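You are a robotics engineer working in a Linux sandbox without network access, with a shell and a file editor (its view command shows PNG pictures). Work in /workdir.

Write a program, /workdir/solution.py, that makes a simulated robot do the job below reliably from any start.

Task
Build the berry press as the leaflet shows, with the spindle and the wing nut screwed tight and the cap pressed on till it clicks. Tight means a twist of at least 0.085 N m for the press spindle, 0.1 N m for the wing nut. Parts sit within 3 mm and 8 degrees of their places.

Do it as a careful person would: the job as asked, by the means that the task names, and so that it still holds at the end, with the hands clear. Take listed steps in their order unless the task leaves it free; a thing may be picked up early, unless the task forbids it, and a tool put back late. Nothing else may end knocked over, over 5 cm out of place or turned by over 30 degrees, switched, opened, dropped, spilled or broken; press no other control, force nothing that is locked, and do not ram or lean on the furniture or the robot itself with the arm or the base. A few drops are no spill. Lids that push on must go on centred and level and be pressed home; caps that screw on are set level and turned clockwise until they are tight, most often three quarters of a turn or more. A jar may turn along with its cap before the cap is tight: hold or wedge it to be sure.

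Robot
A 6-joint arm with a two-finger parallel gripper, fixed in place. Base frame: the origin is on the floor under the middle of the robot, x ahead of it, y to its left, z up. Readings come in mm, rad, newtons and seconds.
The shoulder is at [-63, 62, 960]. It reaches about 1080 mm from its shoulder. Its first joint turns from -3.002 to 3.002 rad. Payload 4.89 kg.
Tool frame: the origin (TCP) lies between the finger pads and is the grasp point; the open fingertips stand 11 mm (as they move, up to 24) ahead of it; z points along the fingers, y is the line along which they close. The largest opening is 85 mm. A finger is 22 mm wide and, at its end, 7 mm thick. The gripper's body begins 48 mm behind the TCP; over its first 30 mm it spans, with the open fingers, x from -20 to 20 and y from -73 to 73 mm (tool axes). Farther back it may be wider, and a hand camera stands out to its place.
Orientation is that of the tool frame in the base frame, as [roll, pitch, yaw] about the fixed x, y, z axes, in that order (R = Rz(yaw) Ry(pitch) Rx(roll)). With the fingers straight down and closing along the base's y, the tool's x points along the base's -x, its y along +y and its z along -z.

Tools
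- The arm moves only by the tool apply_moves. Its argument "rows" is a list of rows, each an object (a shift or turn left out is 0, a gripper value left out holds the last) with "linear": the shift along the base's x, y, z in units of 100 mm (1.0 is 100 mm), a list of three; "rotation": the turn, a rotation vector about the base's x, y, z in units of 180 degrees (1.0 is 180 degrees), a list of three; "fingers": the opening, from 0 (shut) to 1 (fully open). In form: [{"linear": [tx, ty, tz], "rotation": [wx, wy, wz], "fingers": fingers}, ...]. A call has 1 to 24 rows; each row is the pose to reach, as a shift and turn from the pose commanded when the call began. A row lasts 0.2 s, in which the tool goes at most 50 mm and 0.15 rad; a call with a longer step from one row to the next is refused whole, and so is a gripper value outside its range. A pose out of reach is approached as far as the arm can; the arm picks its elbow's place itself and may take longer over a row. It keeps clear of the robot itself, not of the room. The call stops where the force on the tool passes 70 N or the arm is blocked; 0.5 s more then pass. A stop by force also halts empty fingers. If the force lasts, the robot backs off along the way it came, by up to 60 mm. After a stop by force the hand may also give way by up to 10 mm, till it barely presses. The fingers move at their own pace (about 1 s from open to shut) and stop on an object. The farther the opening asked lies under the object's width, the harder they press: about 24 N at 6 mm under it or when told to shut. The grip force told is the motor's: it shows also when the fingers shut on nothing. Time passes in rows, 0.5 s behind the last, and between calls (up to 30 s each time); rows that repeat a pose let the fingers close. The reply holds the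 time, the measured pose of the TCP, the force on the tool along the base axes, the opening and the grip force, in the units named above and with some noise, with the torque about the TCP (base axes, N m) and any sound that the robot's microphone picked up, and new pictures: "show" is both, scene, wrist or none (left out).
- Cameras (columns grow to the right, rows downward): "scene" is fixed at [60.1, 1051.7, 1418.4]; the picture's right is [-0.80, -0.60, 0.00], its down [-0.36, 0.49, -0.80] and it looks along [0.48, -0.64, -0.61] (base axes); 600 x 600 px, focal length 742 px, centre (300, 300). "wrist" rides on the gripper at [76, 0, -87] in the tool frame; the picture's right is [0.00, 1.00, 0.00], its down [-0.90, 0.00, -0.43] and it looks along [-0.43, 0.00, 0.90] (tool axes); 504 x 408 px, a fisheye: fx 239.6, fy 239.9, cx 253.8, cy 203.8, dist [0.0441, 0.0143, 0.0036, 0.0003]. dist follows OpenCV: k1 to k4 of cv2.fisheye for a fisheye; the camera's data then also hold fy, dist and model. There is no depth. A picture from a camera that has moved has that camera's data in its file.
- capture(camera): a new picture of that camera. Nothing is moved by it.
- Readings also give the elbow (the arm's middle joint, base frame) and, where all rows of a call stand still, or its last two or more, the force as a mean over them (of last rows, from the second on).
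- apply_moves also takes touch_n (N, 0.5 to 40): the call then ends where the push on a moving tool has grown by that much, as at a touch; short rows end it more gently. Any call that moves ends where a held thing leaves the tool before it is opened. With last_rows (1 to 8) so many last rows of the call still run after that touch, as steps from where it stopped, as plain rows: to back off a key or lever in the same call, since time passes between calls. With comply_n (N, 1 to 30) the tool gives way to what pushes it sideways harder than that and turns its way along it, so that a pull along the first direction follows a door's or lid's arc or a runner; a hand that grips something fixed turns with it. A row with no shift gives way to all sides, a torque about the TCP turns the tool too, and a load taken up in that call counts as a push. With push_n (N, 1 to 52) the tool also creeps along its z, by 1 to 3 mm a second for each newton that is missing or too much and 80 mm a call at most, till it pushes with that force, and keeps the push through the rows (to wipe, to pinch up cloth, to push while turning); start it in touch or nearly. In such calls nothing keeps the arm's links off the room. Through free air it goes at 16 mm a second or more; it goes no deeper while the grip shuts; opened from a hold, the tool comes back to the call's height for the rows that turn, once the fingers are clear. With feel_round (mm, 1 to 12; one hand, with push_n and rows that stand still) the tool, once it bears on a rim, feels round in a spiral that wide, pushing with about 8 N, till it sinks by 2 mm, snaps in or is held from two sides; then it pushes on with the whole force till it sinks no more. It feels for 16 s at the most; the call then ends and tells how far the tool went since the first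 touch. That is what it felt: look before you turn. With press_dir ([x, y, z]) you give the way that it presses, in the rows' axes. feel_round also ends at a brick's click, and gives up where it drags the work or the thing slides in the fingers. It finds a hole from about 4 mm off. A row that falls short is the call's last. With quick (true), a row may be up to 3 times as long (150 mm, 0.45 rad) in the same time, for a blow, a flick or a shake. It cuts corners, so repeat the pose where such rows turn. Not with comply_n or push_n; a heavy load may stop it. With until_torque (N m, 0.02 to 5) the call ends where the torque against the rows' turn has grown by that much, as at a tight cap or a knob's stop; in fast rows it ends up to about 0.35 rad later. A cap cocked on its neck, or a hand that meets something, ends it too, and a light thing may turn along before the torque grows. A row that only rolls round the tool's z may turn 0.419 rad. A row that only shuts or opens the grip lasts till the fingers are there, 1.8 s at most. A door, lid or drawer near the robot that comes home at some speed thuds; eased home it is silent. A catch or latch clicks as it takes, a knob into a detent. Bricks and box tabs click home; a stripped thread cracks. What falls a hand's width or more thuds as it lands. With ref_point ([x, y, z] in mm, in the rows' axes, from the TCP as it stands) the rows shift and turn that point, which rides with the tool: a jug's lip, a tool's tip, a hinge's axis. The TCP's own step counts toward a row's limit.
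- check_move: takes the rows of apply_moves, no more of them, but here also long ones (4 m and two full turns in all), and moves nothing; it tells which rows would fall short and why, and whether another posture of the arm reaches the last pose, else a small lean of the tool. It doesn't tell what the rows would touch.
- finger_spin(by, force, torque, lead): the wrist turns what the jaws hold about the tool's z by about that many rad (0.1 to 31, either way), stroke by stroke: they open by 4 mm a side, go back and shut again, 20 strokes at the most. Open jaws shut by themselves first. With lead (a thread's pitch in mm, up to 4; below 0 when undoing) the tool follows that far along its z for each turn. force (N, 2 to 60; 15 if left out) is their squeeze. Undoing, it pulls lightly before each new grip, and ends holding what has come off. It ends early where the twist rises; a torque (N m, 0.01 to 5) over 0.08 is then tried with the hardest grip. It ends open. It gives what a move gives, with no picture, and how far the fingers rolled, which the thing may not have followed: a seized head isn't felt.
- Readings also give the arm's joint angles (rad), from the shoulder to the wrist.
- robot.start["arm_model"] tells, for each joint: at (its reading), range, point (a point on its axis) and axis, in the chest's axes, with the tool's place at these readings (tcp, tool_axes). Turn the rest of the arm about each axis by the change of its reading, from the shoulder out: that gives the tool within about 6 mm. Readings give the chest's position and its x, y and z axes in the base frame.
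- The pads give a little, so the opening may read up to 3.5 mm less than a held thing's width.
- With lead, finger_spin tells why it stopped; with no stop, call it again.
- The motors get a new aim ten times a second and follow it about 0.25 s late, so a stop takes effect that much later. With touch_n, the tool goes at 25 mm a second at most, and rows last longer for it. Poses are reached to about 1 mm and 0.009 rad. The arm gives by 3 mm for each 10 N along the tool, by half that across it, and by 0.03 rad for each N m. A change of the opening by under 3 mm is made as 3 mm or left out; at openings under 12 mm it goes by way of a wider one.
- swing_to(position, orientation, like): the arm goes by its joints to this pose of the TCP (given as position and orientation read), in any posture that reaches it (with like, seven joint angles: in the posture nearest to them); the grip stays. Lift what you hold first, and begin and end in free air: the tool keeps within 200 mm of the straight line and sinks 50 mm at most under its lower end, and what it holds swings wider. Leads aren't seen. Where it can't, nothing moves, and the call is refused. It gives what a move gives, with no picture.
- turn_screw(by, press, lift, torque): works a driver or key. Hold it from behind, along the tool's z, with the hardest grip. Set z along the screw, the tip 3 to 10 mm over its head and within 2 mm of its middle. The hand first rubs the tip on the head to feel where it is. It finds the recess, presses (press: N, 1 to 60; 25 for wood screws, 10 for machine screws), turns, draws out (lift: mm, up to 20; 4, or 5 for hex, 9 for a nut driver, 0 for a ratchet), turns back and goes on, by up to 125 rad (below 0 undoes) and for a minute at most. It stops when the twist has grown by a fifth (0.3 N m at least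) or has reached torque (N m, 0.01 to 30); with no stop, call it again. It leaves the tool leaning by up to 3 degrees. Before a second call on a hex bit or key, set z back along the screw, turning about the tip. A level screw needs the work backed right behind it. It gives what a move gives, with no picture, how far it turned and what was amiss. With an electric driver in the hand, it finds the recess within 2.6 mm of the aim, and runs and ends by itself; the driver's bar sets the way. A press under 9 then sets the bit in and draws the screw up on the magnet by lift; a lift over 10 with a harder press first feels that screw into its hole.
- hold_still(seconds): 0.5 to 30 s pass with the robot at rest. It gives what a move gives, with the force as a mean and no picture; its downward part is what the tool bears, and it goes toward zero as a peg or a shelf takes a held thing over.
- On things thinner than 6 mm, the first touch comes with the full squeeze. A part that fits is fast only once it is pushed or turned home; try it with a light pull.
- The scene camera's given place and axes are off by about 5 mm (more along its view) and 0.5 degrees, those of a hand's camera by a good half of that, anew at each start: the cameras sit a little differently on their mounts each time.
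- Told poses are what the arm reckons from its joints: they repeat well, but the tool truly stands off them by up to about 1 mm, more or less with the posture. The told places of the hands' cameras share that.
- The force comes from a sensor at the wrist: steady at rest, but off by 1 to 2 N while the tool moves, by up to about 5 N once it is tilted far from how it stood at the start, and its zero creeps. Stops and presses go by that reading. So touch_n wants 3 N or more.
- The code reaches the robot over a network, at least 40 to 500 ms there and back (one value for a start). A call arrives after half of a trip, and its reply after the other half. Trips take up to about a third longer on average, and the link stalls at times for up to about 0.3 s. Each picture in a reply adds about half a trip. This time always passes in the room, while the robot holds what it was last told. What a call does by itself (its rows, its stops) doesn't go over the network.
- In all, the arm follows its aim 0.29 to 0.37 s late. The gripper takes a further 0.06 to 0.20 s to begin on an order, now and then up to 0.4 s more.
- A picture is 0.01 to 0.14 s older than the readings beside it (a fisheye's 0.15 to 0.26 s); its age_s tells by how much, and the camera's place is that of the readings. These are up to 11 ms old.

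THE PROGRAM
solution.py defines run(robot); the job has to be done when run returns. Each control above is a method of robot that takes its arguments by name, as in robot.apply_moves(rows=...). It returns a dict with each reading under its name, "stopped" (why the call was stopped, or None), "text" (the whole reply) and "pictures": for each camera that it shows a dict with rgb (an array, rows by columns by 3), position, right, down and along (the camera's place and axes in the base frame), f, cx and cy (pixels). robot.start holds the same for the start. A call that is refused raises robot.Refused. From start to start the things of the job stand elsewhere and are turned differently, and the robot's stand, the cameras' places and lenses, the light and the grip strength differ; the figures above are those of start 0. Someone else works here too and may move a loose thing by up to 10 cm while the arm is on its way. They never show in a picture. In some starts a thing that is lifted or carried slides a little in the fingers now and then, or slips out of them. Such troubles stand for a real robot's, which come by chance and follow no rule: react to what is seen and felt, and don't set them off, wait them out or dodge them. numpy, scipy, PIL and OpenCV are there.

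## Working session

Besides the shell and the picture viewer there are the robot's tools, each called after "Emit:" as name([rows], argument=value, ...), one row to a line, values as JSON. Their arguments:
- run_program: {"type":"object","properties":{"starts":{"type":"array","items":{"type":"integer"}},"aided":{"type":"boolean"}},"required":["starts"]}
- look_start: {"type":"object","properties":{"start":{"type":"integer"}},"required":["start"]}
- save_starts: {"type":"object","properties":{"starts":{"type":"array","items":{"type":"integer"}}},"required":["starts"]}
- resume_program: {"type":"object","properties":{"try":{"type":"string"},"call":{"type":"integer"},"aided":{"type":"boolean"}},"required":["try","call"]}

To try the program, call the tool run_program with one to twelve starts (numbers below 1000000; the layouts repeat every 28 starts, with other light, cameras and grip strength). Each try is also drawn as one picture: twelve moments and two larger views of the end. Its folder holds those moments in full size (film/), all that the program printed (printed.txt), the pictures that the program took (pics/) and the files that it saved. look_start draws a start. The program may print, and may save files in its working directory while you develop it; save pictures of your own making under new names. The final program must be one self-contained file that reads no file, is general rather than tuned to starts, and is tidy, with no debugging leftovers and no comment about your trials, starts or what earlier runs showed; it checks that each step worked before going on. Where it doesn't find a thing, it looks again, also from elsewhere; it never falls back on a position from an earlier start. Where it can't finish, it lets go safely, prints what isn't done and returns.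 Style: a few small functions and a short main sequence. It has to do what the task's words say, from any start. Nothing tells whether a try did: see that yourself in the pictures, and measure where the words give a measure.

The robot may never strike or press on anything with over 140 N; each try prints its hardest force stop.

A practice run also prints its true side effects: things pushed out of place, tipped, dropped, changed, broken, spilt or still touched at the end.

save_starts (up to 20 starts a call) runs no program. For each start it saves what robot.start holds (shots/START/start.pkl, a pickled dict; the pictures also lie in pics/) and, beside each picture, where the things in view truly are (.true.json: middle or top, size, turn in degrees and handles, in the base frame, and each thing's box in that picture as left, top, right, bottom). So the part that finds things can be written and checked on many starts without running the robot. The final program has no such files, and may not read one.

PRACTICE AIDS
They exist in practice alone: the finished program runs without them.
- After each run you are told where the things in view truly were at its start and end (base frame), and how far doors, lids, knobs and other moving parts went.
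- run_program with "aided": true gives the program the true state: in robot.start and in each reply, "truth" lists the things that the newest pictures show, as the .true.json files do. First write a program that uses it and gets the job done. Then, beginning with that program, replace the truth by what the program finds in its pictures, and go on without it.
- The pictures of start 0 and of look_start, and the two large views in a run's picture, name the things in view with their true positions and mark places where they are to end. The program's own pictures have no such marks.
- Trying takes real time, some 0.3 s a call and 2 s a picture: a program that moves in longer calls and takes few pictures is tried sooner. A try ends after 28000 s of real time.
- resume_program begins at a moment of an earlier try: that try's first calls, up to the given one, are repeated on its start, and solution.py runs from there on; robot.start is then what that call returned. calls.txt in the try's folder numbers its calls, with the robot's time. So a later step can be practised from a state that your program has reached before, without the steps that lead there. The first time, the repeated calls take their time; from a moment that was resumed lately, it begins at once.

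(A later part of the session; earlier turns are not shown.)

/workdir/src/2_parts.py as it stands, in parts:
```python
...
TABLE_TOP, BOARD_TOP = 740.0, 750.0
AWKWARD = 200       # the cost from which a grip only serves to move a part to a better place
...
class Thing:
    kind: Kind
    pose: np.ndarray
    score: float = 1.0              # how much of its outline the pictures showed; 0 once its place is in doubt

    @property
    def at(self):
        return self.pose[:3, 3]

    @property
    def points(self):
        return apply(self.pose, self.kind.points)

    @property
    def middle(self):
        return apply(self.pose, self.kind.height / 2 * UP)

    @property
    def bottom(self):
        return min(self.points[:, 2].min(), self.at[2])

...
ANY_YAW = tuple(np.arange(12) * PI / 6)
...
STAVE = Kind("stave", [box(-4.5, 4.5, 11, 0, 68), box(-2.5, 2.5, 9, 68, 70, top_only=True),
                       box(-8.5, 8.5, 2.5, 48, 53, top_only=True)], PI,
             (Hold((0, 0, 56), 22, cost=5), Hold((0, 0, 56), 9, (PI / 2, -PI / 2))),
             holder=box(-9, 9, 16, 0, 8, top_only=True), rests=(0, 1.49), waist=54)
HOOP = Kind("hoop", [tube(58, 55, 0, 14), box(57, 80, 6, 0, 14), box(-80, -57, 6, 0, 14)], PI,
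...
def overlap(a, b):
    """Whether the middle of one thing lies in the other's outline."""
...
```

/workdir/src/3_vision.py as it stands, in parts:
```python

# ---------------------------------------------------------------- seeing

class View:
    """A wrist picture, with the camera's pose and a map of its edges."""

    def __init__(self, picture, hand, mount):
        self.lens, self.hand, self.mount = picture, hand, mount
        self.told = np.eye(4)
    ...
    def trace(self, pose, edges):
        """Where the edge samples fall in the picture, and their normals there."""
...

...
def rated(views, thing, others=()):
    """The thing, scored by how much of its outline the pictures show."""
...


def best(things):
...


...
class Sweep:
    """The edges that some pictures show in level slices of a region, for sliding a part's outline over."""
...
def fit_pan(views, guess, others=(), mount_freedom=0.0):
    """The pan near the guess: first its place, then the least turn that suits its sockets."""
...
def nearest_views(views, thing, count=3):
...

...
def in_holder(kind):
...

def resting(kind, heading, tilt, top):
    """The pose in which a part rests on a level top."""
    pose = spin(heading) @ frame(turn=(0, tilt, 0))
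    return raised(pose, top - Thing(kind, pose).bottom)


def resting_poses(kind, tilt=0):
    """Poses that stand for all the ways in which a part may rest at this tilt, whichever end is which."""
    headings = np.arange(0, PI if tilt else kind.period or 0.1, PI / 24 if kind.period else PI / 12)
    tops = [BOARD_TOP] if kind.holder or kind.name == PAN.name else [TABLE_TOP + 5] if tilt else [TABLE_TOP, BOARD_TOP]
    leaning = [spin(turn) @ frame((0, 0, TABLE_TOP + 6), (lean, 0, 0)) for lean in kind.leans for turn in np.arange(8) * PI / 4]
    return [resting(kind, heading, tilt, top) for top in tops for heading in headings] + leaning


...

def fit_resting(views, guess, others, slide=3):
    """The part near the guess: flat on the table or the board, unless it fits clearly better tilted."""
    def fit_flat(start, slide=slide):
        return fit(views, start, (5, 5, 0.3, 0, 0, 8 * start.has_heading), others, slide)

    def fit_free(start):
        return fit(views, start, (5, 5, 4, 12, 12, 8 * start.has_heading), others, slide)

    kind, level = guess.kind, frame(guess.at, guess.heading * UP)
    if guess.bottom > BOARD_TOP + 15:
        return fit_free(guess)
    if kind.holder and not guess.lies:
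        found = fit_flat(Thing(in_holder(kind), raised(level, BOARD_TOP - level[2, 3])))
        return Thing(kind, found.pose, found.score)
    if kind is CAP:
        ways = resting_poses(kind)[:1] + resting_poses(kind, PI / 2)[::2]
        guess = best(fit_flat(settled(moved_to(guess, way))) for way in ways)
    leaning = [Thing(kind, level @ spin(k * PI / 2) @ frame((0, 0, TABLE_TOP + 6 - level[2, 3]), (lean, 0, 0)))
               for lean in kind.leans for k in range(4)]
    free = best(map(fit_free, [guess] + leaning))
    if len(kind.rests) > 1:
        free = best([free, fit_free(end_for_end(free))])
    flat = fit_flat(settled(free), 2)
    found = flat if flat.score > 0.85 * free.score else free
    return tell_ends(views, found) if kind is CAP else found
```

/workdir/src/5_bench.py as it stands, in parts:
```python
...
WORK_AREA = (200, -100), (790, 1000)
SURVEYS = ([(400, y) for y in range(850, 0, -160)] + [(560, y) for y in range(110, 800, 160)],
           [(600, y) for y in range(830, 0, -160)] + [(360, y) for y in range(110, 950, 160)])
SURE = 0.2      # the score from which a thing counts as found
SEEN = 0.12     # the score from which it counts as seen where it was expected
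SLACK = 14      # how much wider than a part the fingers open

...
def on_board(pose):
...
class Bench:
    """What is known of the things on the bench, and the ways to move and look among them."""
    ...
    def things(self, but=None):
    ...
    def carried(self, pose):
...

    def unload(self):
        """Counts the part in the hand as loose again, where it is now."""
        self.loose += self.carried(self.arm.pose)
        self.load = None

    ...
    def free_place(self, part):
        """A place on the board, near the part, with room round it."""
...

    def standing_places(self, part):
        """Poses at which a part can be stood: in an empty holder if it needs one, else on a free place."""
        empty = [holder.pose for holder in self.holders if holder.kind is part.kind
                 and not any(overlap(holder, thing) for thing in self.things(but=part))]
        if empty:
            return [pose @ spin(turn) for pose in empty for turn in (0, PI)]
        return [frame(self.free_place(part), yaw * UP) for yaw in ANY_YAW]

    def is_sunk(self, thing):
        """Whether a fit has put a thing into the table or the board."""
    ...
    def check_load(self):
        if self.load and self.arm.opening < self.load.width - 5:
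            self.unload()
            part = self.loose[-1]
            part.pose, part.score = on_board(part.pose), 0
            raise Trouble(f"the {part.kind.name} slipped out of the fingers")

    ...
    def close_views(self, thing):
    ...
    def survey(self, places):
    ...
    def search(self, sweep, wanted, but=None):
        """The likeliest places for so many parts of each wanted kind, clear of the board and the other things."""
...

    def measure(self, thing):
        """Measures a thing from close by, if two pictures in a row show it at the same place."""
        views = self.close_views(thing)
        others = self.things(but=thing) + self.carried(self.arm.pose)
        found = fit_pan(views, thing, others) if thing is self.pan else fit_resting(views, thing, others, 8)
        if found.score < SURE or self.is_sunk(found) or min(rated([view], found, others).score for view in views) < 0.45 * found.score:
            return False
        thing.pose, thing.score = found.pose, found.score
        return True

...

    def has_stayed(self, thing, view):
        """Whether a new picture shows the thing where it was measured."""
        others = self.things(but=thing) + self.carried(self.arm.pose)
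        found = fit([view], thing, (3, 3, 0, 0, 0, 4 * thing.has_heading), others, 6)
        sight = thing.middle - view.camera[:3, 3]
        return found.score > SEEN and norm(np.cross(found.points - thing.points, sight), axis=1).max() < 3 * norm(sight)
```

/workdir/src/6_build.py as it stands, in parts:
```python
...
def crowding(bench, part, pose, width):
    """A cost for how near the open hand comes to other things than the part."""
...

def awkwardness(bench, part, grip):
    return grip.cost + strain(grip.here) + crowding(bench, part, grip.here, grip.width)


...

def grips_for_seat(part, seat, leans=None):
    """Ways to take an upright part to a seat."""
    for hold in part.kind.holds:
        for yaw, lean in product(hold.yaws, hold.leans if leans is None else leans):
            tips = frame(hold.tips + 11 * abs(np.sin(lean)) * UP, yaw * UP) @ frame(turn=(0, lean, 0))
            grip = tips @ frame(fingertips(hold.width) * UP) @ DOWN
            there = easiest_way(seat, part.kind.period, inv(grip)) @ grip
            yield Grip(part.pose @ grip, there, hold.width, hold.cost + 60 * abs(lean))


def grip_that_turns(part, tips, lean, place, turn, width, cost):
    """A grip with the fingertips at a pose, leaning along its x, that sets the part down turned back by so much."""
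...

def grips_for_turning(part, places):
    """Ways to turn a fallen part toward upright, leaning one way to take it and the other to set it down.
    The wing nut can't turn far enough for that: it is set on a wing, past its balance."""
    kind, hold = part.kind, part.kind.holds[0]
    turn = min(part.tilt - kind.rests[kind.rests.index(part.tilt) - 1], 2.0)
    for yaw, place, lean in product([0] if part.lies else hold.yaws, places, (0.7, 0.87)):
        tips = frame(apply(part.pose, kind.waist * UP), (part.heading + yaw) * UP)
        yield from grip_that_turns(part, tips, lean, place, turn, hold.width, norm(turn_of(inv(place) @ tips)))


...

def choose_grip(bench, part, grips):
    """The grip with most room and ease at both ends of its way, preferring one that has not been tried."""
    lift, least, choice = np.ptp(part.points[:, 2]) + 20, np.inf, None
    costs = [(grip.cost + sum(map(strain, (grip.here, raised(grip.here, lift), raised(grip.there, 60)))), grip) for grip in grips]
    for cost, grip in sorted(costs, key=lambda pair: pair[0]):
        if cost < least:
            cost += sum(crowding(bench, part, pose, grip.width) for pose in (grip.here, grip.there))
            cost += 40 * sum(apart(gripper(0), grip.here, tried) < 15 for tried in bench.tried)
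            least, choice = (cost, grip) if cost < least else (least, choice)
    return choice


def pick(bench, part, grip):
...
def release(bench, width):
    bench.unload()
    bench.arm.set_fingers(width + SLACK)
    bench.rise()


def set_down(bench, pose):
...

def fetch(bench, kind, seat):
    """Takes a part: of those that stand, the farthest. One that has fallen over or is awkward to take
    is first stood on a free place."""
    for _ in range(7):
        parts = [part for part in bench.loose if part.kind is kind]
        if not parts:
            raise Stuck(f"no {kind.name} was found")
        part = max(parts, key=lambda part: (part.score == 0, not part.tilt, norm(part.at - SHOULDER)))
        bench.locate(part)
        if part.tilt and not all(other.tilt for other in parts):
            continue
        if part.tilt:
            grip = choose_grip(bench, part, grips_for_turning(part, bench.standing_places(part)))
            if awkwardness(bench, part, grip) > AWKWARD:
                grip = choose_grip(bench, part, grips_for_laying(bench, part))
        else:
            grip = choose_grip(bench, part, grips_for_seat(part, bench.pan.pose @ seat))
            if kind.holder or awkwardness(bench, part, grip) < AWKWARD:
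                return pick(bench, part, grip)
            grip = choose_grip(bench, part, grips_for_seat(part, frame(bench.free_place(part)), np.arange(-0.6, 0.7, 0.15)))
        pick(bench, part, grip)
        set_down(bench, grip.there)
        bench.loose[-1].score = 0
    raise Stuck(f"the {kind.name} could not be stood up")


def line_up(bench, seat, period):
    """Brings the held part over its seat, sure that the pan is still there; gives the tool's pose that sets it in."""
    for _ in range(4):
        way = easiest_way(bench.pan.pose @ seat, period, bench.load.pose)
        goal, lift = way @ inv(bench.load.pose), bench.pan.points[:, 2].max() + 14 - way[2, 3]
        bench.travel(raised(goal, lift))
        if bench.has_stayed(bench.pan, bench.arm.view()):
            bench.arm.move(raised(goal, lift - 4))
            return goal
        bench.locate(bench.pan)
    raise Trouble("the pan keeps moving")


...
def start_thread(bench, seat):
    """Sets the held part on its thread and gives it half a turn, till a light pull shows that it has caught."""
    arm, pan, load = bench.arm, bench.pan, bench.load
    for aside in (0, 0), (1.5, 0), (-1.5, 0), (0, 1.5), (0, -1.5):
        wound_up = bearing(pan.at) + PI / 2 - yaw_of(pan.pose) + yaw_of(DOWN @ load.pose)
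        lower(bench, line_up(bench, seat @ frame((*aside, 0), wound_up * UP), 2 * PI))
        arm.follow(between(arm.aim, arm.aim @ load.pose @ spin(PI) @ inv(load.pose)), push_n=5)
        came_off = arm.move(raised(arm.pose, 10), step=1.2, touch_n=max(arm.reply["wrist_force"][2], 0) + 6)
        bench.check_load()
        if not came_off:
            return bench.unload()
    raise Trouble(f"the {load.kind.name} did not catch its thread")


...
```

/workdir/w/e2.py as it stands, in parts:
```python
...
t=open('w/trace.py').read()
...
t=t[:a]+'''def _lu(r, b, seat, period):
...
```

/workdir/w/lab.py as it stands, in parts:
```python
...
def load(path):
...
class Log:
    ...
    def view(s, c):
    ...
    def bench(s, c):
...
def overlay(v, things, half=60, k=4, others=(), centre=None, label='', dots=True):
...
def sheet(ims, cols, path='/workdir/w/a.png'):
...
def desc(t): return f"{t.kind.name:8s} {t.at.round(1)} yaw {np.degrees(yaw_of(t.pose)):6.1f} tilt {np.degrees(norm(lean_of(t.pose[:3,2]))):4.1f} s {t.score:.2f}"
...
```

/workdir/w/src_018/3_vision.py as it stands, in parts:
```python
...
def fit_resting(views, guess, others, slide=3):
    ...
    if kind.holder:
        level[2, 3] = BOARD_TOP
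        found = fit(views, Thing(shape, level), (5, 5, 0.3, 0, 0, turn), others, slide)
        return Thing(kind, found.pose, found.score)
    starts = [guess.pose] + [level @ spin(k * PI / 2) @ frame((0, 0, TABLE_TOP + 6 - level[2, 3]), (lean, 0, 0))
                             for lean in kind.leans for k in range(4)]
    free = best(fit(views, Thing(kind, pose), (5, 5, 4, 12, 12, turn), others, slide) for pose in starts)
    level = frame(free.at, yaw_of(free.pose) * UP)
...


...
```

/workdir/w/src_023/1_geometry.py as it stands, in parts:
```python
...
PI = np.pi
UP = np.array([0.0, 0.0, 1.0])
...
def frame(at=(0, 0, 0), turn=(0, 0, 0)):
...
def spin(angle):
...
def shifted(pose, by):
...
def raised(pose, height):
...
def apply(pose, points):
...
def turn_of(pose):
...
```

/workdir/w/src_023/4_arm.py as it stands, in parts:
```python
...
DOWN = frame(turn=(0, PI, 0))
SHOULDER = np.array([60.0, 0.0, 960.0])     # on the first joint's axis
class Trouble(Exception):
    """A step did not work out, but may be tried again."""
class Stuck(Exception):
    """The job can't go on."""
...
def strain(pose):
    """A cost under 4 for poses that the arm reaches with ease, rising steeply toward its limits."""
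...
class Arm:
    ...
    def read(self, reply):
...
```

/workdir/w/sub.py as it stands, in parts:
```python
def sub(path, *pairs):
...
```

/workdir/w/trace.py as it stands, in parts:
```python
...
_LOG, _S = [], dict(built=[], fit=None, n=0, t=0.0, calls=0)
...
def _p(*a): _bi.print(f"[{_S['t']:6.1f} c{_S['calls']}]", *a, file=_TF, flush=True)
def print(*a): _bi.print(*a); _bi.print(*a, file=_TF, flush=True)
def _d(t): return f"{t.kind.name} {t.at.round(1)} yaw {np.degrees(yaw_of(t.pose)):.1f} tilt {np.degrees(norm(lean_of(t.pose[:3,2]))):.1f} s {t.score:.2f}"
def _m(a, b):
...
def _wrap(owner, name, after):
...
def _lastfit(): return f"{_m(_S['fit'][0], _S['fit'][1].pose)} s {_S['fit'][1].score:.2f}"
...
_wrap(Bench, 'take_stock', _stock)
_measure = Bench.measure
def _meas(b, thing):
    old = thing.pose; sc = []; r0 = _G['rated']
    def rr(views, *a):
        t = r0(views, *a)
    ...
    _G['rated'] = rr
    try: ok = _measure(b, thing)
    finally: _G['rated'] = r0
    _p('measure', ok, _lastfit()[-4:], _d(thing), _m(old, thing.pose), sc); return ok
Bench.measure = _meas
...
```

View /workdir/w/a.png

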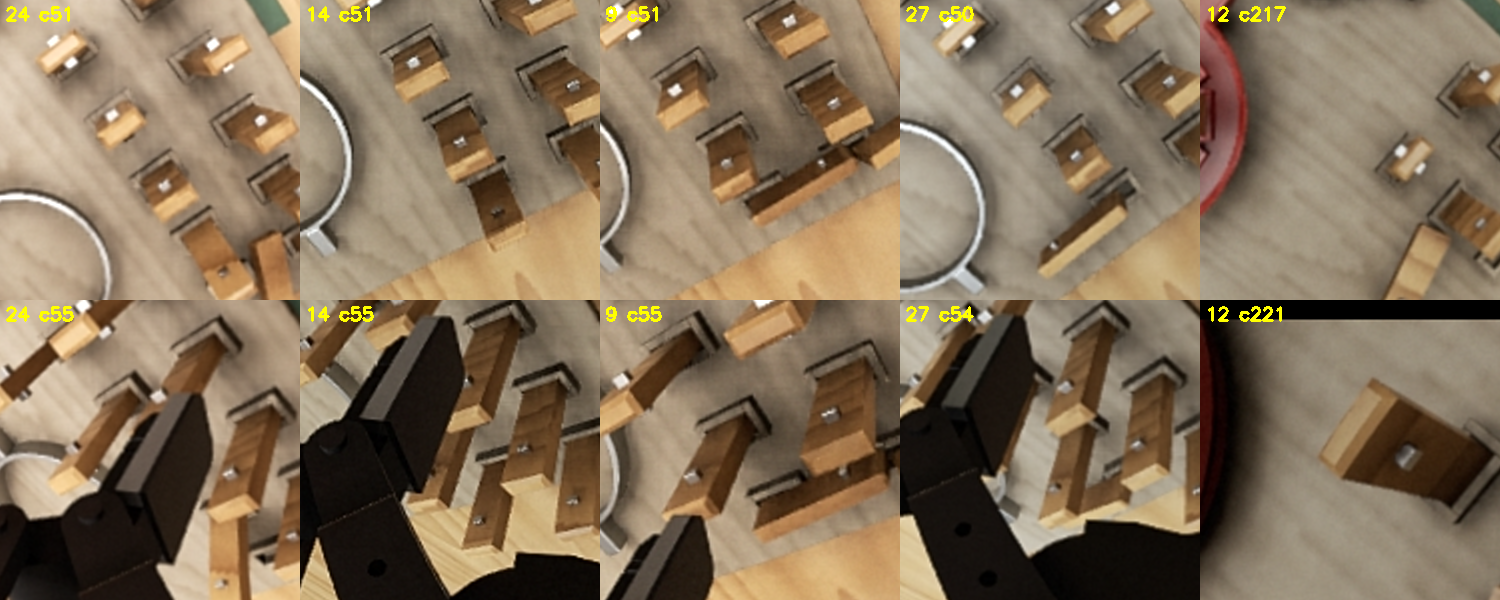

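```bash
cd /workdir; cat > w/e1.py <<'E'
from sub import sub
sub('/workdir/src/2_parts.py',("waist=54","waist=60"),
('''    @property
    def tilt(self):
        return min(self.kind.rests, key=lambda rest: abs(rest - np.arccos(self.pose[2, 2].clip(-1, 1))))
''','''    @property
    def slant(self):
        return np.arccos(self.pose[2, 2].clip(-1, 1))

    @property
    def tilt(self):
        return min(self.kind.rests, key=lambda rest: abs(rest - self.slant))
'''))
sub('/workdir/src/3_vision.py',
('''def resting(kind, heading, tilt, top):
    """The pose in which a part rests on a level top."""
    pose = spin(heading) @ frame(turn=(0, tilt, 0))
''','''def resting(kind, heading, tilt, top, roll=0):
    """The pose in which a part rests on a level top."""
    pose = spin(heading) @ frame(turn=(0, tilt, 0)) @ spin(roll)
'''),
('''    leaning = [spin(turn)''','''    rolls = (0, PI / 2) if tilt and kind.period else (0,)
    leaning = [spin(turn)'''),
("[resting(kind, heading, tilt, top) for top in tops for heading in headings] + leaning","[resting(kind, heading, tilt, top, roll) for top, heading, roll in product(tops, headings, rolls)] + leaning"),
('''def fit_resting(views, guess, others, slide=3):
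    """The part near the guess: flat on the table or the board, unless it fits clearly better tilted."""
''','''def fit_resting(views, guess, others, close=False):
    """The part near the guess: flat on the table or the board, unless it fits clearly better tilted."""
    kind, level, slide = guess.kind, frame(guess.at, guess.heading * UP), 8 if close else 3

'''),
("    kind, level = guess.kind, frame(guess.at, guess.heading * UP)\n",""),
('''        found = fit_flat(Thing(in_holder(kind), raised(level, BOARD_TOP - level[2, 3])))
        return Thing(kind, found.pose, found.score)
''','''        level[2, 3] = BOARD_TOP
        found = fit_flat(Thing(in_holder(kind), level))
        leans = (-0.28, -0.14, 0.14, 0.28) if close and found.score < SURE else ()
        found = best([found] + [fit_free(Thing(kind, level @ frame(turn=(0, lean, 0)))) for lean in leans])
        return Thing(kind, found.pose, found.score)
'''),
('''# ---------------------------------------------------------------- seeing

''','''# ---------------------------------------------------------------- seeing

SURE = 0.2      # the score from which a thing counts as found
SEEN = 0.12     # the score from which it counts as seen where it was expected


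'''))
s=open('/workdir/src/5_bench.py').read()
a,b=s.index('    def measure('),s.index('    def has_stayed(')
s=s[:a]+'''    def measure(self, thing, guess):
        """Measures a thing from close by, if two pictures in a row show it near the guess."""
        views = self.close_views(guess)
        others = self.things(but=thing) + self.carried(self.arm.pose)
        found = fit_pan(views, guess, others) if thing is self.pan else fit_resting(views, guess, others, close=True)
        if found.score < SURE or self.is_sunk(found) or min(rated([view], found, others).score for view in views) < 0.45 * found.score:
            return False
        thing.pose, thing.score = found.pose, found.score
        return True

    def locate(self, thing):
        """Measures where a thing is now; if it isn't there, looks round the place and then everywhere."""
        if thing.score > 0 and self.measure(thing, thing):
            return
        middle = thing.at[:2]
        nearby = middle + [(-60, -70), (40, 0), (-60, 70), (0, 90)], (middle - 150, middle + 150)
        for places, area in (nearby, *((places, WORK_AREA) for places in SURVEYS)):
            for guess in self.search(Sweep(self.survey(places), *area), {thing.kind: 3}, thing):
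                if thing is self.pan:
                    guess.pose = shifted(thing.pose, (guess.at - thing.at) * (1, 1, 0))
                if guess.score > SEEN and self.measure(thing, guess):
                    return
        thing.score = 0
        raise Trouble(f"the {thing.kind.name} was not found")

'''+s[b:]
open('/workdir/src/5_bench.py','w').write(s)
sub('/workdir/src/5_bench.py',
('''SURE = 0.2      # the score from which a thing counts as found
SEEN = 0.12     # the score from which it counts as seen where it was expected
''',''),
('''    def standing_places(self, part):
        """Poses at which a part can be stood: in an empty holder if it needs one, else on a free place."""
        empty = [holder.pose for holder in self.holders if holder.kind is part.kind
                 and not any(overlap(holder, thing) for thing in self.things(but=part))]
        if empty:
            return [pose @ spin(turn) for pose in empty for turn in (0, PI)]
        return [frame(self.free_place(part), yaw * UP) for yaw in ANY_YAW]
''','''    def standing_places(self, part):
        """Poses at which a part can be stood: the nearest empty holders if it needs one, else a free place."""
        empty = [holder.pose for holder in self.holders if holder.kind is part.kind
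                 and not any(overlap(holder, thing) for thing in self.things(but=part))]
        return sorted(empty, key=lambda pose: norm(pose[:3, 3] - SHOULDER))[:3] or [frame(self.free_place(part))]
'''),
('''            self.unload()
            part = self.loose[-1]
            part.pose, part.score = on_board(part.pose), 0
            raise Trouble(f"the {part.kind.name} slipped out of the fingers")''','''            self.unload(self.load.taken_at)
            raise Trouble(f"the {self.loose[-1].kind.name} slipped out of the fingers")'''),
('''    def unload(self):
        """Counts the part in the hand as loose again, where it is now."""
        self.loose += self.carried(self.arm.pose)
''','''    def unload(self, pose):
        """Counts the part in the hand as loose again, to be looked for where this pose of the tool puts it."""
        self.loose += self.carried(pose)
'''))
s=open('/workdir/src/6_build.py').read()
a,b=s.index('def grips_for_turning('),s.index('def choose_grip(')
s=s[:a]+'''def level_hold(part):
    """The hold on a fallen part at which the fingers close level."""
    return min(part.kind.holds, key=lambda hold: round(abs((part.pose @ spin(hold.yaws[0]))[2, 1])))


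def grips_for_turning(part, places):
    """Ways to turn a fallen part toward upright, leaning one way to take it and the other to set it down.
    The wing nut can't turn far enough for that: it is set on a wing, past its balance."""
    kind, hold = part.kind, level_hold(part)
    turn = min(part.slant - kind.rests[kind.rests.index(part.tilt) - 1], 2.0)
    for yaw, lean in product([0] if part.lies else hold.yaws, (0.7, 0.87)):
        tips = frame(apply(part.pose, kind.waist * UP), (part.heading + yaw) * UP)
        for place in (place @ spin(way) for place in places for way in (hold.yaws if kind.holder else ANY_YAW)):
            yield from grip_that_turns(part, tips, lean, place, turn, hold.width, norm(turn_of(inv(place) @ tips)))


def grips_for_laying(bench, part):
    """Ways to lay a fallen part on a free place, pointing so that the hand can come at it to turn it."""
    def effort(place):
        hand = place @ frame(20 * UP, (0, 0.8, 0)) @ frame(30 * UP) @ DOWN @ spin(PI)
        return strain(hand) + crowding(bench, part, hand, width)

    free, width = bench.free_place(part), level_hold(part).width
    place = min((frame(free, yaw * UP) for yaw in ANY_YAW), key=effort)
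    for across, lean in product((0, PI / 2) if part.lies else (0,), np.arange(-0.6, 0.7, 0.3)):
        tips = frame(part.middle - 5 * UP, (part.heading + across) * UP)
        yield from grip_that_turns(part, tips, lean, place @ spin(across), 0,
                                   part.kind.height if across else width, 60 * abs(lean))


'''+s[b:]
a,b=s.index('def fetch('),s.index('def line_up(')
s=s[:a]+'''def fetch(bench, kind, seat):
    """Takes a part: of those that stand, the farthest. One that has fallen over or is awkward to take
    is first stood on a better place."""
    for _ in range(8):
        parts = [part for part in bench.loose if part.kind is kind]
        if not parts:
            raise Stuck(f"no {kind.name} was found")
        part = max(parts, key=lambda part: (part.score > 0, not part.tilt, norm(part.at - SHOULDER)))
        bench.locate(part)
        if not part.tilt:
            grip = choose_grip(bench, part, grips_for_seats(part, [bench.pan.pose @ seat]))
            if not is_awkward(bench, part, grip):
                return pick(bench, part, grip)
            grip = choose_grip(bench, part, grips_for_seats(part, bench.standing_places(part), np.arange(-0.6, 0.7, 0.15)))
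        elif any(other.score > 0 and not other.tilt for other in parts):
            continue
        else:
            grip = choose_grip(bench, part, grips_for_turning(part, bench.standing_places(part)))
            if is_awkward(bench, part, grip):
                grip = choose_grip(bench, part, grips_for_laying(bench, part))
        pick(bench, part, grip)
        set_down(bench, grip.there)
    raise Stuck(f"the {kind.name} could not be stood up")


'''+s[b:]
open('/workdir/src/6_build.py','w').write(s)
sub('/workdir/src/6_build.py',
('''def awkwardness(bench, part, grip):
    return grip.cost + strain(grip.here) + crowding(bench, part, grip.here, grip.width)
''','''def is_awkward(bench, part, grip):
    poses = grip.here, raised(grip.there, 10)
    return grip.cost + strain(grip.here) + sum(crowding(bench, part, pose, grip.width) for pose in poses) > AWKWARD
'''),
('''def grips_for_seat(part, seat, leans=None):
    """Ways to take an upright part to a seat."""
    for hold in part.kind.holds:
''','''def grips_for_seats(part, seats, leans=None):
    """Ways to take an upright part to any of the seats."""
    for hold, seat in product(part.kind.holds, seats):
'''),
("    bench.unload()\n    bench.arm.set_fingers","    bench.unload(bench.arm.pose)\n    bench.arm.set_fingers"),
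("return bench.unload()","return bench.unload(arm.pose)"))
sub('/workdir/w/trace.py',("def _meas(b, thing):\n    old = thing.pose;","def _meas(b, thing, guess):\n    old = guess.pose;"),
("_measure(b, thing)","_measure(b, thing, guess)"),
("_p('measure', ok, _lastfit()[-4:], _d(thing), _m(old, thing.pose), sc)","_p('measure', ok, _d(_S['found']), _m(old, _S['found'].pose), sc)"),
("_measure = Bench.measure","for _n in ('fit_pan', 'fit_resting'): _wrap(_G, _n, lambda r, *a, **k: _S.update(found=r))\n_measure = Bench.measure"))
E
cd w; python3 e1.py; cd ..; ./mk.sh; cat > w/t1.py <<'E'
from lab import *
import re
ims=[]
# leaning neighbour in 12
L=Log('024_start12'); i=L.ids.index(246); vs=[L.view(k) for k in L.ids[i-1:i+1]]; b=L.bench(246)
st=min([t for t in b.loose if t.kind is STAVE],key=lambda t:norm(t.at-(535,665,750)))
f=fit_resting(vs,st,b.things(st),True); print('12 lean',desc(f),f.middle,[round(rated([v],f,b.things(st)).score,2) for v in vs]); ims.append(overlay(vs[0],[f],half=75,k=2))
for s,true in ((24,(411,865)),(14,(385,900)),(9,(410,898)),(27,(568,802))):
    L=Log(f'024_start{s}'); ids=[k for k in L.ids if k>43]; b=L.bench(ids[0]); st=[t for t in b.loose if t.kind is STAVE][-1]
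    V=[L.view(k) for k in ids if L.raw[k][3][2,3]>900]; m=np.array(true)-20
    t0=time.time(); fs=b.search(Sweep(V,m-150,m+150),{STAVE:3},st); print(s,true,len(V),round(time.time()-t0))
    for f in fs: print('   ',desc(f),f.middle, 'roll',round(f.pose[2,1],2))
    ims.append(overlay(nearest_views(V,Thing(STAVE,frame((*true,750))))[0],fs[:1],half=75,k=2))
sheet(ims,5)
E
cd w; python3 t1.py
```

```text
1315 solution.py
12 lean stave    [536.7 665.5 750.6] yaw   89.7 tilt  8.4 s 0.24 [536.11 670.56 785.27] [np.float64(0.12), np.float64(0.34)]
24 (411, 865) 29 4
    stave    [419.4 896.8 758.5] yaw  -84.3 tilt 89.6 s 0.35 [409.66 863.22 758.71] roll 0.37
    stave    [287.3 727.2 750.4] yaw -169.1 tilt 92.1 s 0.23 [287.33 762.15 749.14] roll 0.98
    stave    [327.1 764.2 756.3] yaw -176.5 tilt 93.0 s 0.10 [326.9  799.18 754.5 ] roll 1.0
14 (385, 900) 29 5
    stave    [385.4 898.9 749.9] yaw   91.4 tilt  0.0 s 0.32 [385.39 898.86 784.91] roll 0.0
    stave    [276.8 863.  758.6] yaw  177.4 tilt 87.8 s 0.13 [277.05 897.98 759.94] roll 1.0
    stave    [257.4 727.1 756.1] yaw -173.0 tilt 92.4 s 0.13 [257.8  762.07 754.7 ] roll 0.99
9 (410, 898) 29 5
    stave    [391.4 900.8 763.1] yaw   90.0 tilt 84.2 s 0.21 [426.21 901.3  766.58] roll 0.99
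    stave    [319.5 850.1 744.7] yaw  -89.8 tilt 85.4 s 0.21 [319.64 815.2  747.5 ] roll 0.0
    stave    [286.3 962.8 751.8] yaw -175.6 tilt 90.9 s 0.19 [286.17 997.81 751.3 ] roll 1.0
27 (568, 802) 29 5
    stave    [534.6 798.7 770.6] yaw   95.7 tilt 98.3 s 0.43 [569.05 801.74 765.57] roll 0.99
    stave    [427.1 765.1 767.9] yaw  179.4 tilt 88.1 s 0.18 [427.18 800.09 769.03] roll 1.0
    stave    [427.3 718.7 758.4] yaw  177.8 tilt 87.2 s 0.10 [427.56 753.66 760.09] roll 1.0
```

View /workdir/w/a.png

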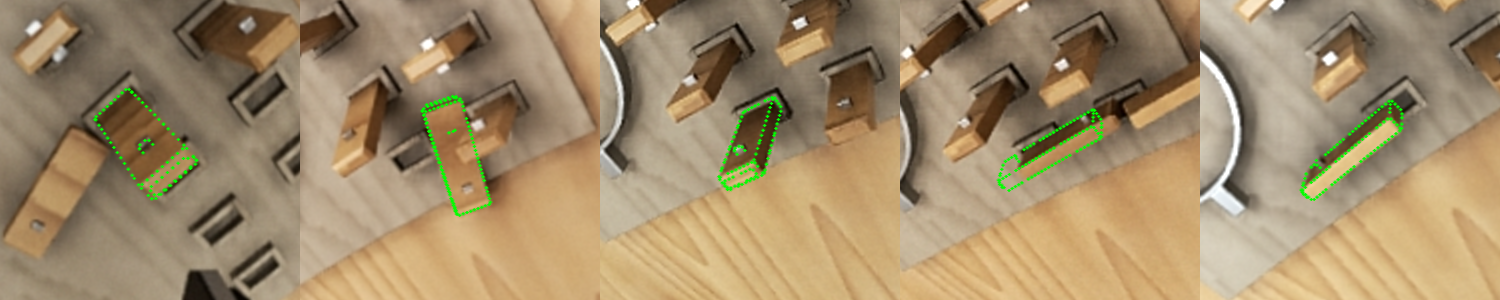

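```bash
cd /workdir && ls && wc -l src/*.py && cat src/1_geometry.py src/2_parts.py
```

```text
mk.sh
pics
runs
shots
solution.py
src
start0
w
  127 src/1_geometry.py
  157 src/2_parts.py
  313 src/3_vision.py
  112 src/4_arm.py
  199 src/5_bench.py
  330 src/6_build.py
 1238 total
"""Builds the berry press: parts are found by fitting their edges to the wrist camera's pictures."""
from dataclasses import dataclass
from functools import cached_property, lru_cache
from itertools import islice, product

import cv2
import numpy as np
from numpy.linalg import inv, norm
from scipy.spatial.transform import Rotation

PI = np.pi
UP = np.array([0.0, 0.0, 1.0])


# ---------------------------------------------------------------- geometry (mm, rad, 4 x 4 poses)

def frame(at=(0, 0, 0), turn=(0, 0, 0)):
    pose = np.eye(4)
    pose[:3, :3], pose[:3, 3] = Rotation.from_rotvec(turn).as_matrix(), at
    return pose


def spin(angle):
    return frame(turn=angle * UP)


def shifted(pose, by):
    return frame(by) @ pose


def raised(pose, height):
    return shifted(pose, height * UP)


def apply(pose, points):
    return np.asarray(points) @ pose[:3, :3].T + pose[:3, 3]


def turn_of(pose):
    return Rotation.from_matrix(pose[:3, :3]).as_rotvec()


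def wrap(angle, period=2 * PI):
    return (angle + period / 2) % period - period / 2


def lean_of(axis):
    """The rotation vector that takes the vertical to this axis."""
    about = np.cross(UP, axis)
    return about / max(norm(about), 1e-9) * np.arctan2(norm(about), axis[2])


def yaw_of(pose):
    return turn_of(frame(turn=-lean_of(pose[:3, 2])) @ pose)[2]


def ring(radius):
    angles = np.linspace(0, 2 * PI, int(16 + radius), endpoint=False)
    return radius / np.cos(angles[1] / 2) * np.c_[np.cos(angles), np.sin(angles)]


def oblong(x0, x1, y0, y1, yaw=0.0):
    return np.array([(x0, y0), (x1, y0), (x1, y1), (x0, y1)]) @ spin(yaw)[:2, :2].T


class Prism:
    """A convex outline, perhaps with a hole, drawn out from z0 to z1."""

    def __init__(self, outline, z0, z1, hole=None, top_only=False):
        self.outline, self.z0, self.z1, self.inner, self.top_only = outline, z0, z1, hole, top_only
        self.normals, self.offsets = self.sides(outline)
        self.hole = None if hole is None else self.sides(hole)
        self.spacing = np.clip(np.ptp(outline, axis=0).max() / 12, 2.5, 15)
        rims = [(np.c_[o, np.full(len(o), z)]) for o in (outline, hole) if o is not None
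                for z in ([z1] if top_only else [z0, z1])]
        self.rims = np.vstack([self.along(a, b) for rim in rims for a, b in zip(rim, np.roll(rim, -1, 0))])

    def placed(self, pose):
        """The same solid at an upright pose."""
        outline, hole = (o if o is None else o @ pose[:2, :2].T + pose[:2, 3] for o in (self.outline, self.inner))
        return Prism(outline, self.z0 + pose[2, 3], self.z1 + pose[2, 3], hole, self.top_only)

    @staticmethod
    def sides(outline):
        step = np.roll(outline, -1, 0) - outline
        normals = np.c_[step[:, 1], -step[:, 0]] / norm(step, axis=1)[:, None]
        return normals, (normals * outline).sum(1)

    def along(self, a, b):
        count = max(1, round(norm(b - a) / self.spacing))
        points = a + (b - a) * (np.arange(count)[:, None] + 0.5) / count
        return np.c_[points, np.tile((b - a) / norm(b - a), (count, 1))]

    def edges(self, eye):
        """Points and directions of the edges and the silhouette."""
        facing = self.normals @ eye[:2] > self.offsets
        upright = (facing != np.roll(facing, 1)) | (len(facing) == 4)
        corners = [] if self.top_only else self.outline[upright]
        return np.vstack([self.rims] + [self.along(np.r_[c, self.z0], np.r_[c, self.z1]) for c in corners])

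    def hides(self, points, eye, slack=0.2):
        ray = eye - points
        rate = np.c_[ray[:, :2] @ self.normals.T, ray[:, 2], -ray[:, 2]] + 1e-9
        reach = -(self.excess(points) + slack) / rate
        enter = np.where(rate < 0, reach, 0).max(1).clip(0)
        leave = np.where(rate > 0, reach, 1).min(1).clip(None, 1)
        if self.hole is None:
            return enter < leave
        walls = [((points + ray * t[:, None])[:, :2] @ self.hole[0].T - self.hole[1]).max(1) for t in (enter, leave)]
        return (enter < leave) & (np.maximum(*walls) > slack)

    def excess(self, points):
        return np.c_[points[:, :2] @ self.normals.T - self.offsets, points[:, 2] - self.z1, self.z0 - points[:, 2]]

    def distance(self, points):
        outside = self.excess(points).max(1)
        if self.hole is None:
            return outside
        return np.maximum(outside, (self.hole[1] - points[:, :2] @ self.hole[0].T).min(1))


def tube(radius, bore, z0, z1, **options):
    return Prism(ring(radius), z0, z1, ring(bore) if bore else None, **options)


def box(x0, x1, half_width, z0, z1, **options):
    return Prism(oblong(x0, x1, -half_width, half_width), z0, z1, **options)


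# ---------------------------------------------------------------- the kit (origins: middle of the underside)

TABLE_TOP, BOARD_TOP = 740.0, 750.0
AWKWARD = 200       # the cost from which a grip only serves to move a part to a better place


@dataclass(frozen=True)
class Hold:
    """Where the fingertips go on a part, the width between them, and the yaws of the tool that fit there."""
    tips: tuple
    width: float
    yaws: tuple = (0, PI)
    cost: float = 0.0
    leans: tuple = (0, -0.2, 0.2, -0.4, 0.4)


@dataclass(eq=False)
class Kind:
    name: str
    solids: list
    period: float = 0.0             # the turn about z after which it looks the same; 0 if it is round
    holds: tuple = ()
    leans: tuple = ()               # tilts at which it may rest against the board's edge
    holder: Prism = None            # what it stands in on the board
    rests: tuple = (0,)             # tilts about its y at which it can rest: upright, on its side, upside down
    waist: float = 0.0              # the height at which it is taken to be turned up

    @cached_property
    def points(self):
        corners = [np.pad(solid.outline, ((0, 0), (0, 1)), constant_values=z)
                   for solid in self.solids if len(solid.outline) == 4 for z in (solid.z0, solid.z1)]
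        return np.vstack(corners + [solid.rims[:, :3] for solid in self.solids])

    @cached_property
    def radius(self):
        return norm(self.points, axis=1).max()

    @cached_property
    def height(self):
        return self.points[:, 2].max()


@dataclass(eq=False)
class Thing:
    kind: Kind
    pose: np.ndarray
    score: float = 1.0              # how much of its outline the pictures showed; 0 once its place is in doubt

    @property
    def at(self):
        return self.pose[:3, 3]

    @property
    def points(self):
        return apply(self.pose, self.kind.points)

    @property
    def middle(self):
        return apply(self.pose, self.kind.height / 2 * UP)

    @property
    def bottom(self):
        return min(self.points[:, 2].min(), self.at[2])

    @property
    def slant(self):
        return np.arccos(self.pose[2, 2].clip(-1, 1))

    @property
    def tilt(self):
        return min(self.kind.rests, key=lambda rest: abs(rest - self.slant))

    @property
    def lies(self):
        return 0 < self.tilt < PI

    @property
    def heading(self):
        x, y = self.pose[:2, 2] if self.lies else (self.pose[1, 1], -self.pose[0, 1])
        return np.arctan2(y, x)

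    @property
    def has_heading(self):
        return self.kind.period > 0 or self.lies


ANY_YAW = tuple(np.arange(12) * PI / 6)
SOCKETS = [Prism(oblong(41, 55.7, -13.8, 13.8, k * PI / 5), 24, 39, oblong(43.2, 53.5, -11.6, 11.6, k * PI / 5),
                 top_only=True) for k in range(10)]
SPOUT = [Prism(oblong(x - 1.3, x + 1.3, -93.5, -74), 20, 33.7, top_only=True) for x in (-12.7, 12.7)]
PAN = Kind("pan", [tube(74.3, 70.7, 0, 34, top_only=True), tube(11.4, 5, 20, 34, top_only=True)] + SPOUT + SOCKETS, 2 * PI)
STAVE = Kind("stave", [box(-4.5, 4.5, 11, 0, 68), box(-2.5, 2.5, 9, 68, 70, top_only=True),
                       box(-8.5, 8.5, 2.5, 48, 53, top_only=True)], PI,
             (Hold((0, 0, 56), 22, cost=5), Hold((0, 0, 56), 9, (PI / 2, -PI / 2))),
             holder=box(-9, 9, 16, 0, 8, top_only=True), rests=(0, 1.49), waist=60)
HOOP = Kind("hoop", [tube(58, 55, 0, 14), box(57, 80, 6, 0, 14), box(-80, -57, 6, 0, 14)], PI,
            (Hold((71, 0, 2), 12, (0,)), Hold((-71, 0, 2), 12, (PI,)),       # with the camera over the ring, if it can be
             Hold((71, 0, 2), 12, (PI,), 80), Hold((-71, 0, 2), 12, (0,), 80)))
SPINDLE = Kind("spindle", [tube(4, 0, 0, 12), tube(7, 0, 12, 130), tube(4, 0, 130, 139)], 0,
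               (Hold((0, 0, 104), 14, ANY_YAW, leans=(0,)),), holder=tube(14, 0, 0, 12))
PLATE = Kind("plate", [tube(38.5, 0, 0, 12), tube(15, 7.5, 12, 66)], 0, (Hold((0, 0, 52), 29.5, ANY_YAW, leans=(0,)),), (0.16,))
BLOCK = Kind("block", [Prism(oblong(-30, 30, -14, 14), 0, 14, ring(7.6))], PI,
             (Hold((0, 0, 2), 28), Hold((0, 0, 2), 60, (PI / 2, -PI / 2), 100)))
WASHER = Kind("washer", [tube(14, 7.6, 0, 8)], 0, (Hold((0, 0, 1.5), 27.5, ANY_YAW),), (0.45, 0.75))
NUT = Kind("wing nut", [tube(13, 7.6, 0, 16), box(12, 41, 3.5, 4, 15), box(-41, -12, 3.5, 4, 15)], PI,
           tuple(Hold((0, 0, z), 26, cost=cost, leans=(0,)) for z, cost in ((2, 0), (5, 30), (11.5, AWKWARD))),
           rests=(0, PI), waist=6)
CAP = Kind("cap", [tube(10.5, 0, 0, 18.5)], 0, (Hold((0, 0, 6), 21.6, ANY_YAW),), rests=(0, PI / 2, PI), waist=9.25)
KIT = {HOOP: 1}, {SPINDLE: 1}, {PLATE: 1}, {STAVE: 10}, {BLOCK: 2}, {NUT: 1, CAP: 1, WASHER: 1}     # lookalikes together

TABLE = Thing(Kind("table", [box(0, 1400, 1400, -40, 0, top_only=True)]), frame(TABLE_TOP * UP))
BOARD = Kind("board", [box(-143.5, 143.5, 368, -40, 10, top_only=True)], PI)
LEAFLET = Kind("leaflet", [box(0.47 * z - 125, 125, 250, z, z + 25) for z in range(0, 250, 25)])


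def fingertips(opening):
    """How far the fingertips stand ahead of the TCP."""
    return np.interp(opening, [0, 20, 40, 60, 85], [24, 23.7, 22, 19, 11])


@lru_cache
def gripper(opening):
    tip, inner = fingertips(opening), opening / 2
    halves = [(11, inner, inner + 8, tip - 22, tip), (11, inner, inner + 15, tip - 40, tip - 22),
              (14, inner + 2, inner + 34, tip - 60, tip - 38), (19, inner + 2, max(inner + 30, 64), -70, tip - 58)]
    fingers = [Prism(oblong(-x, x, y0, y1, yaw), z0, z1) for x, y0, y1, z0, z1 in halves for yaw in (0, PI)]
    return Kind("gripper", fingers + [box(-20, 20, 45, -80, -48), box(-58, 50, 45, -290, -80)])


CAMERA = Kind("camera", [box(45, 98, 16, -115, -83)])
WRIST = Kind("wrist", [Prism(oblong(-150, 0, -190, 55), -50, 50)])


def gap(a, b, enough):
    """About the least distance between two things, if it is under enough."""
    least = enough
    for p, q in ((a, b), (b, a)):
        points, (low, high) = apply(inv(q.pose), p.points), (q.kind.points.min(0), q.kind.points.max(0))
        points = points[((points > (*low[:2] - enough, -np.inf)) & (points < high + enough)).all(1)]
        if len(points):
            least = min(least, *(solid.distance(points).min() for solid in q.kind.solids))
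    return least


def apart(kind, pose, other):
    """How far any point of a part moves from one pose to the other."""
    return norm(apply(pose - other, kind.points), axis=1).max()


def overlap(a, b):
    """Whether the middle of one thing lies in the other's outline."""
    def covers(thing, solid, place):
        height = apply(thing.pose, (solid.z0 + solid.z1) / 2 * UP)[2]
        return solid.excess(apply(inv(thing.pose), [(*place[:2], height)])).max() < 8
    return any(covers(p, solid, q.middle) for p, q in ((a, b), (b, a)) for solid in p.kind.solids)
```

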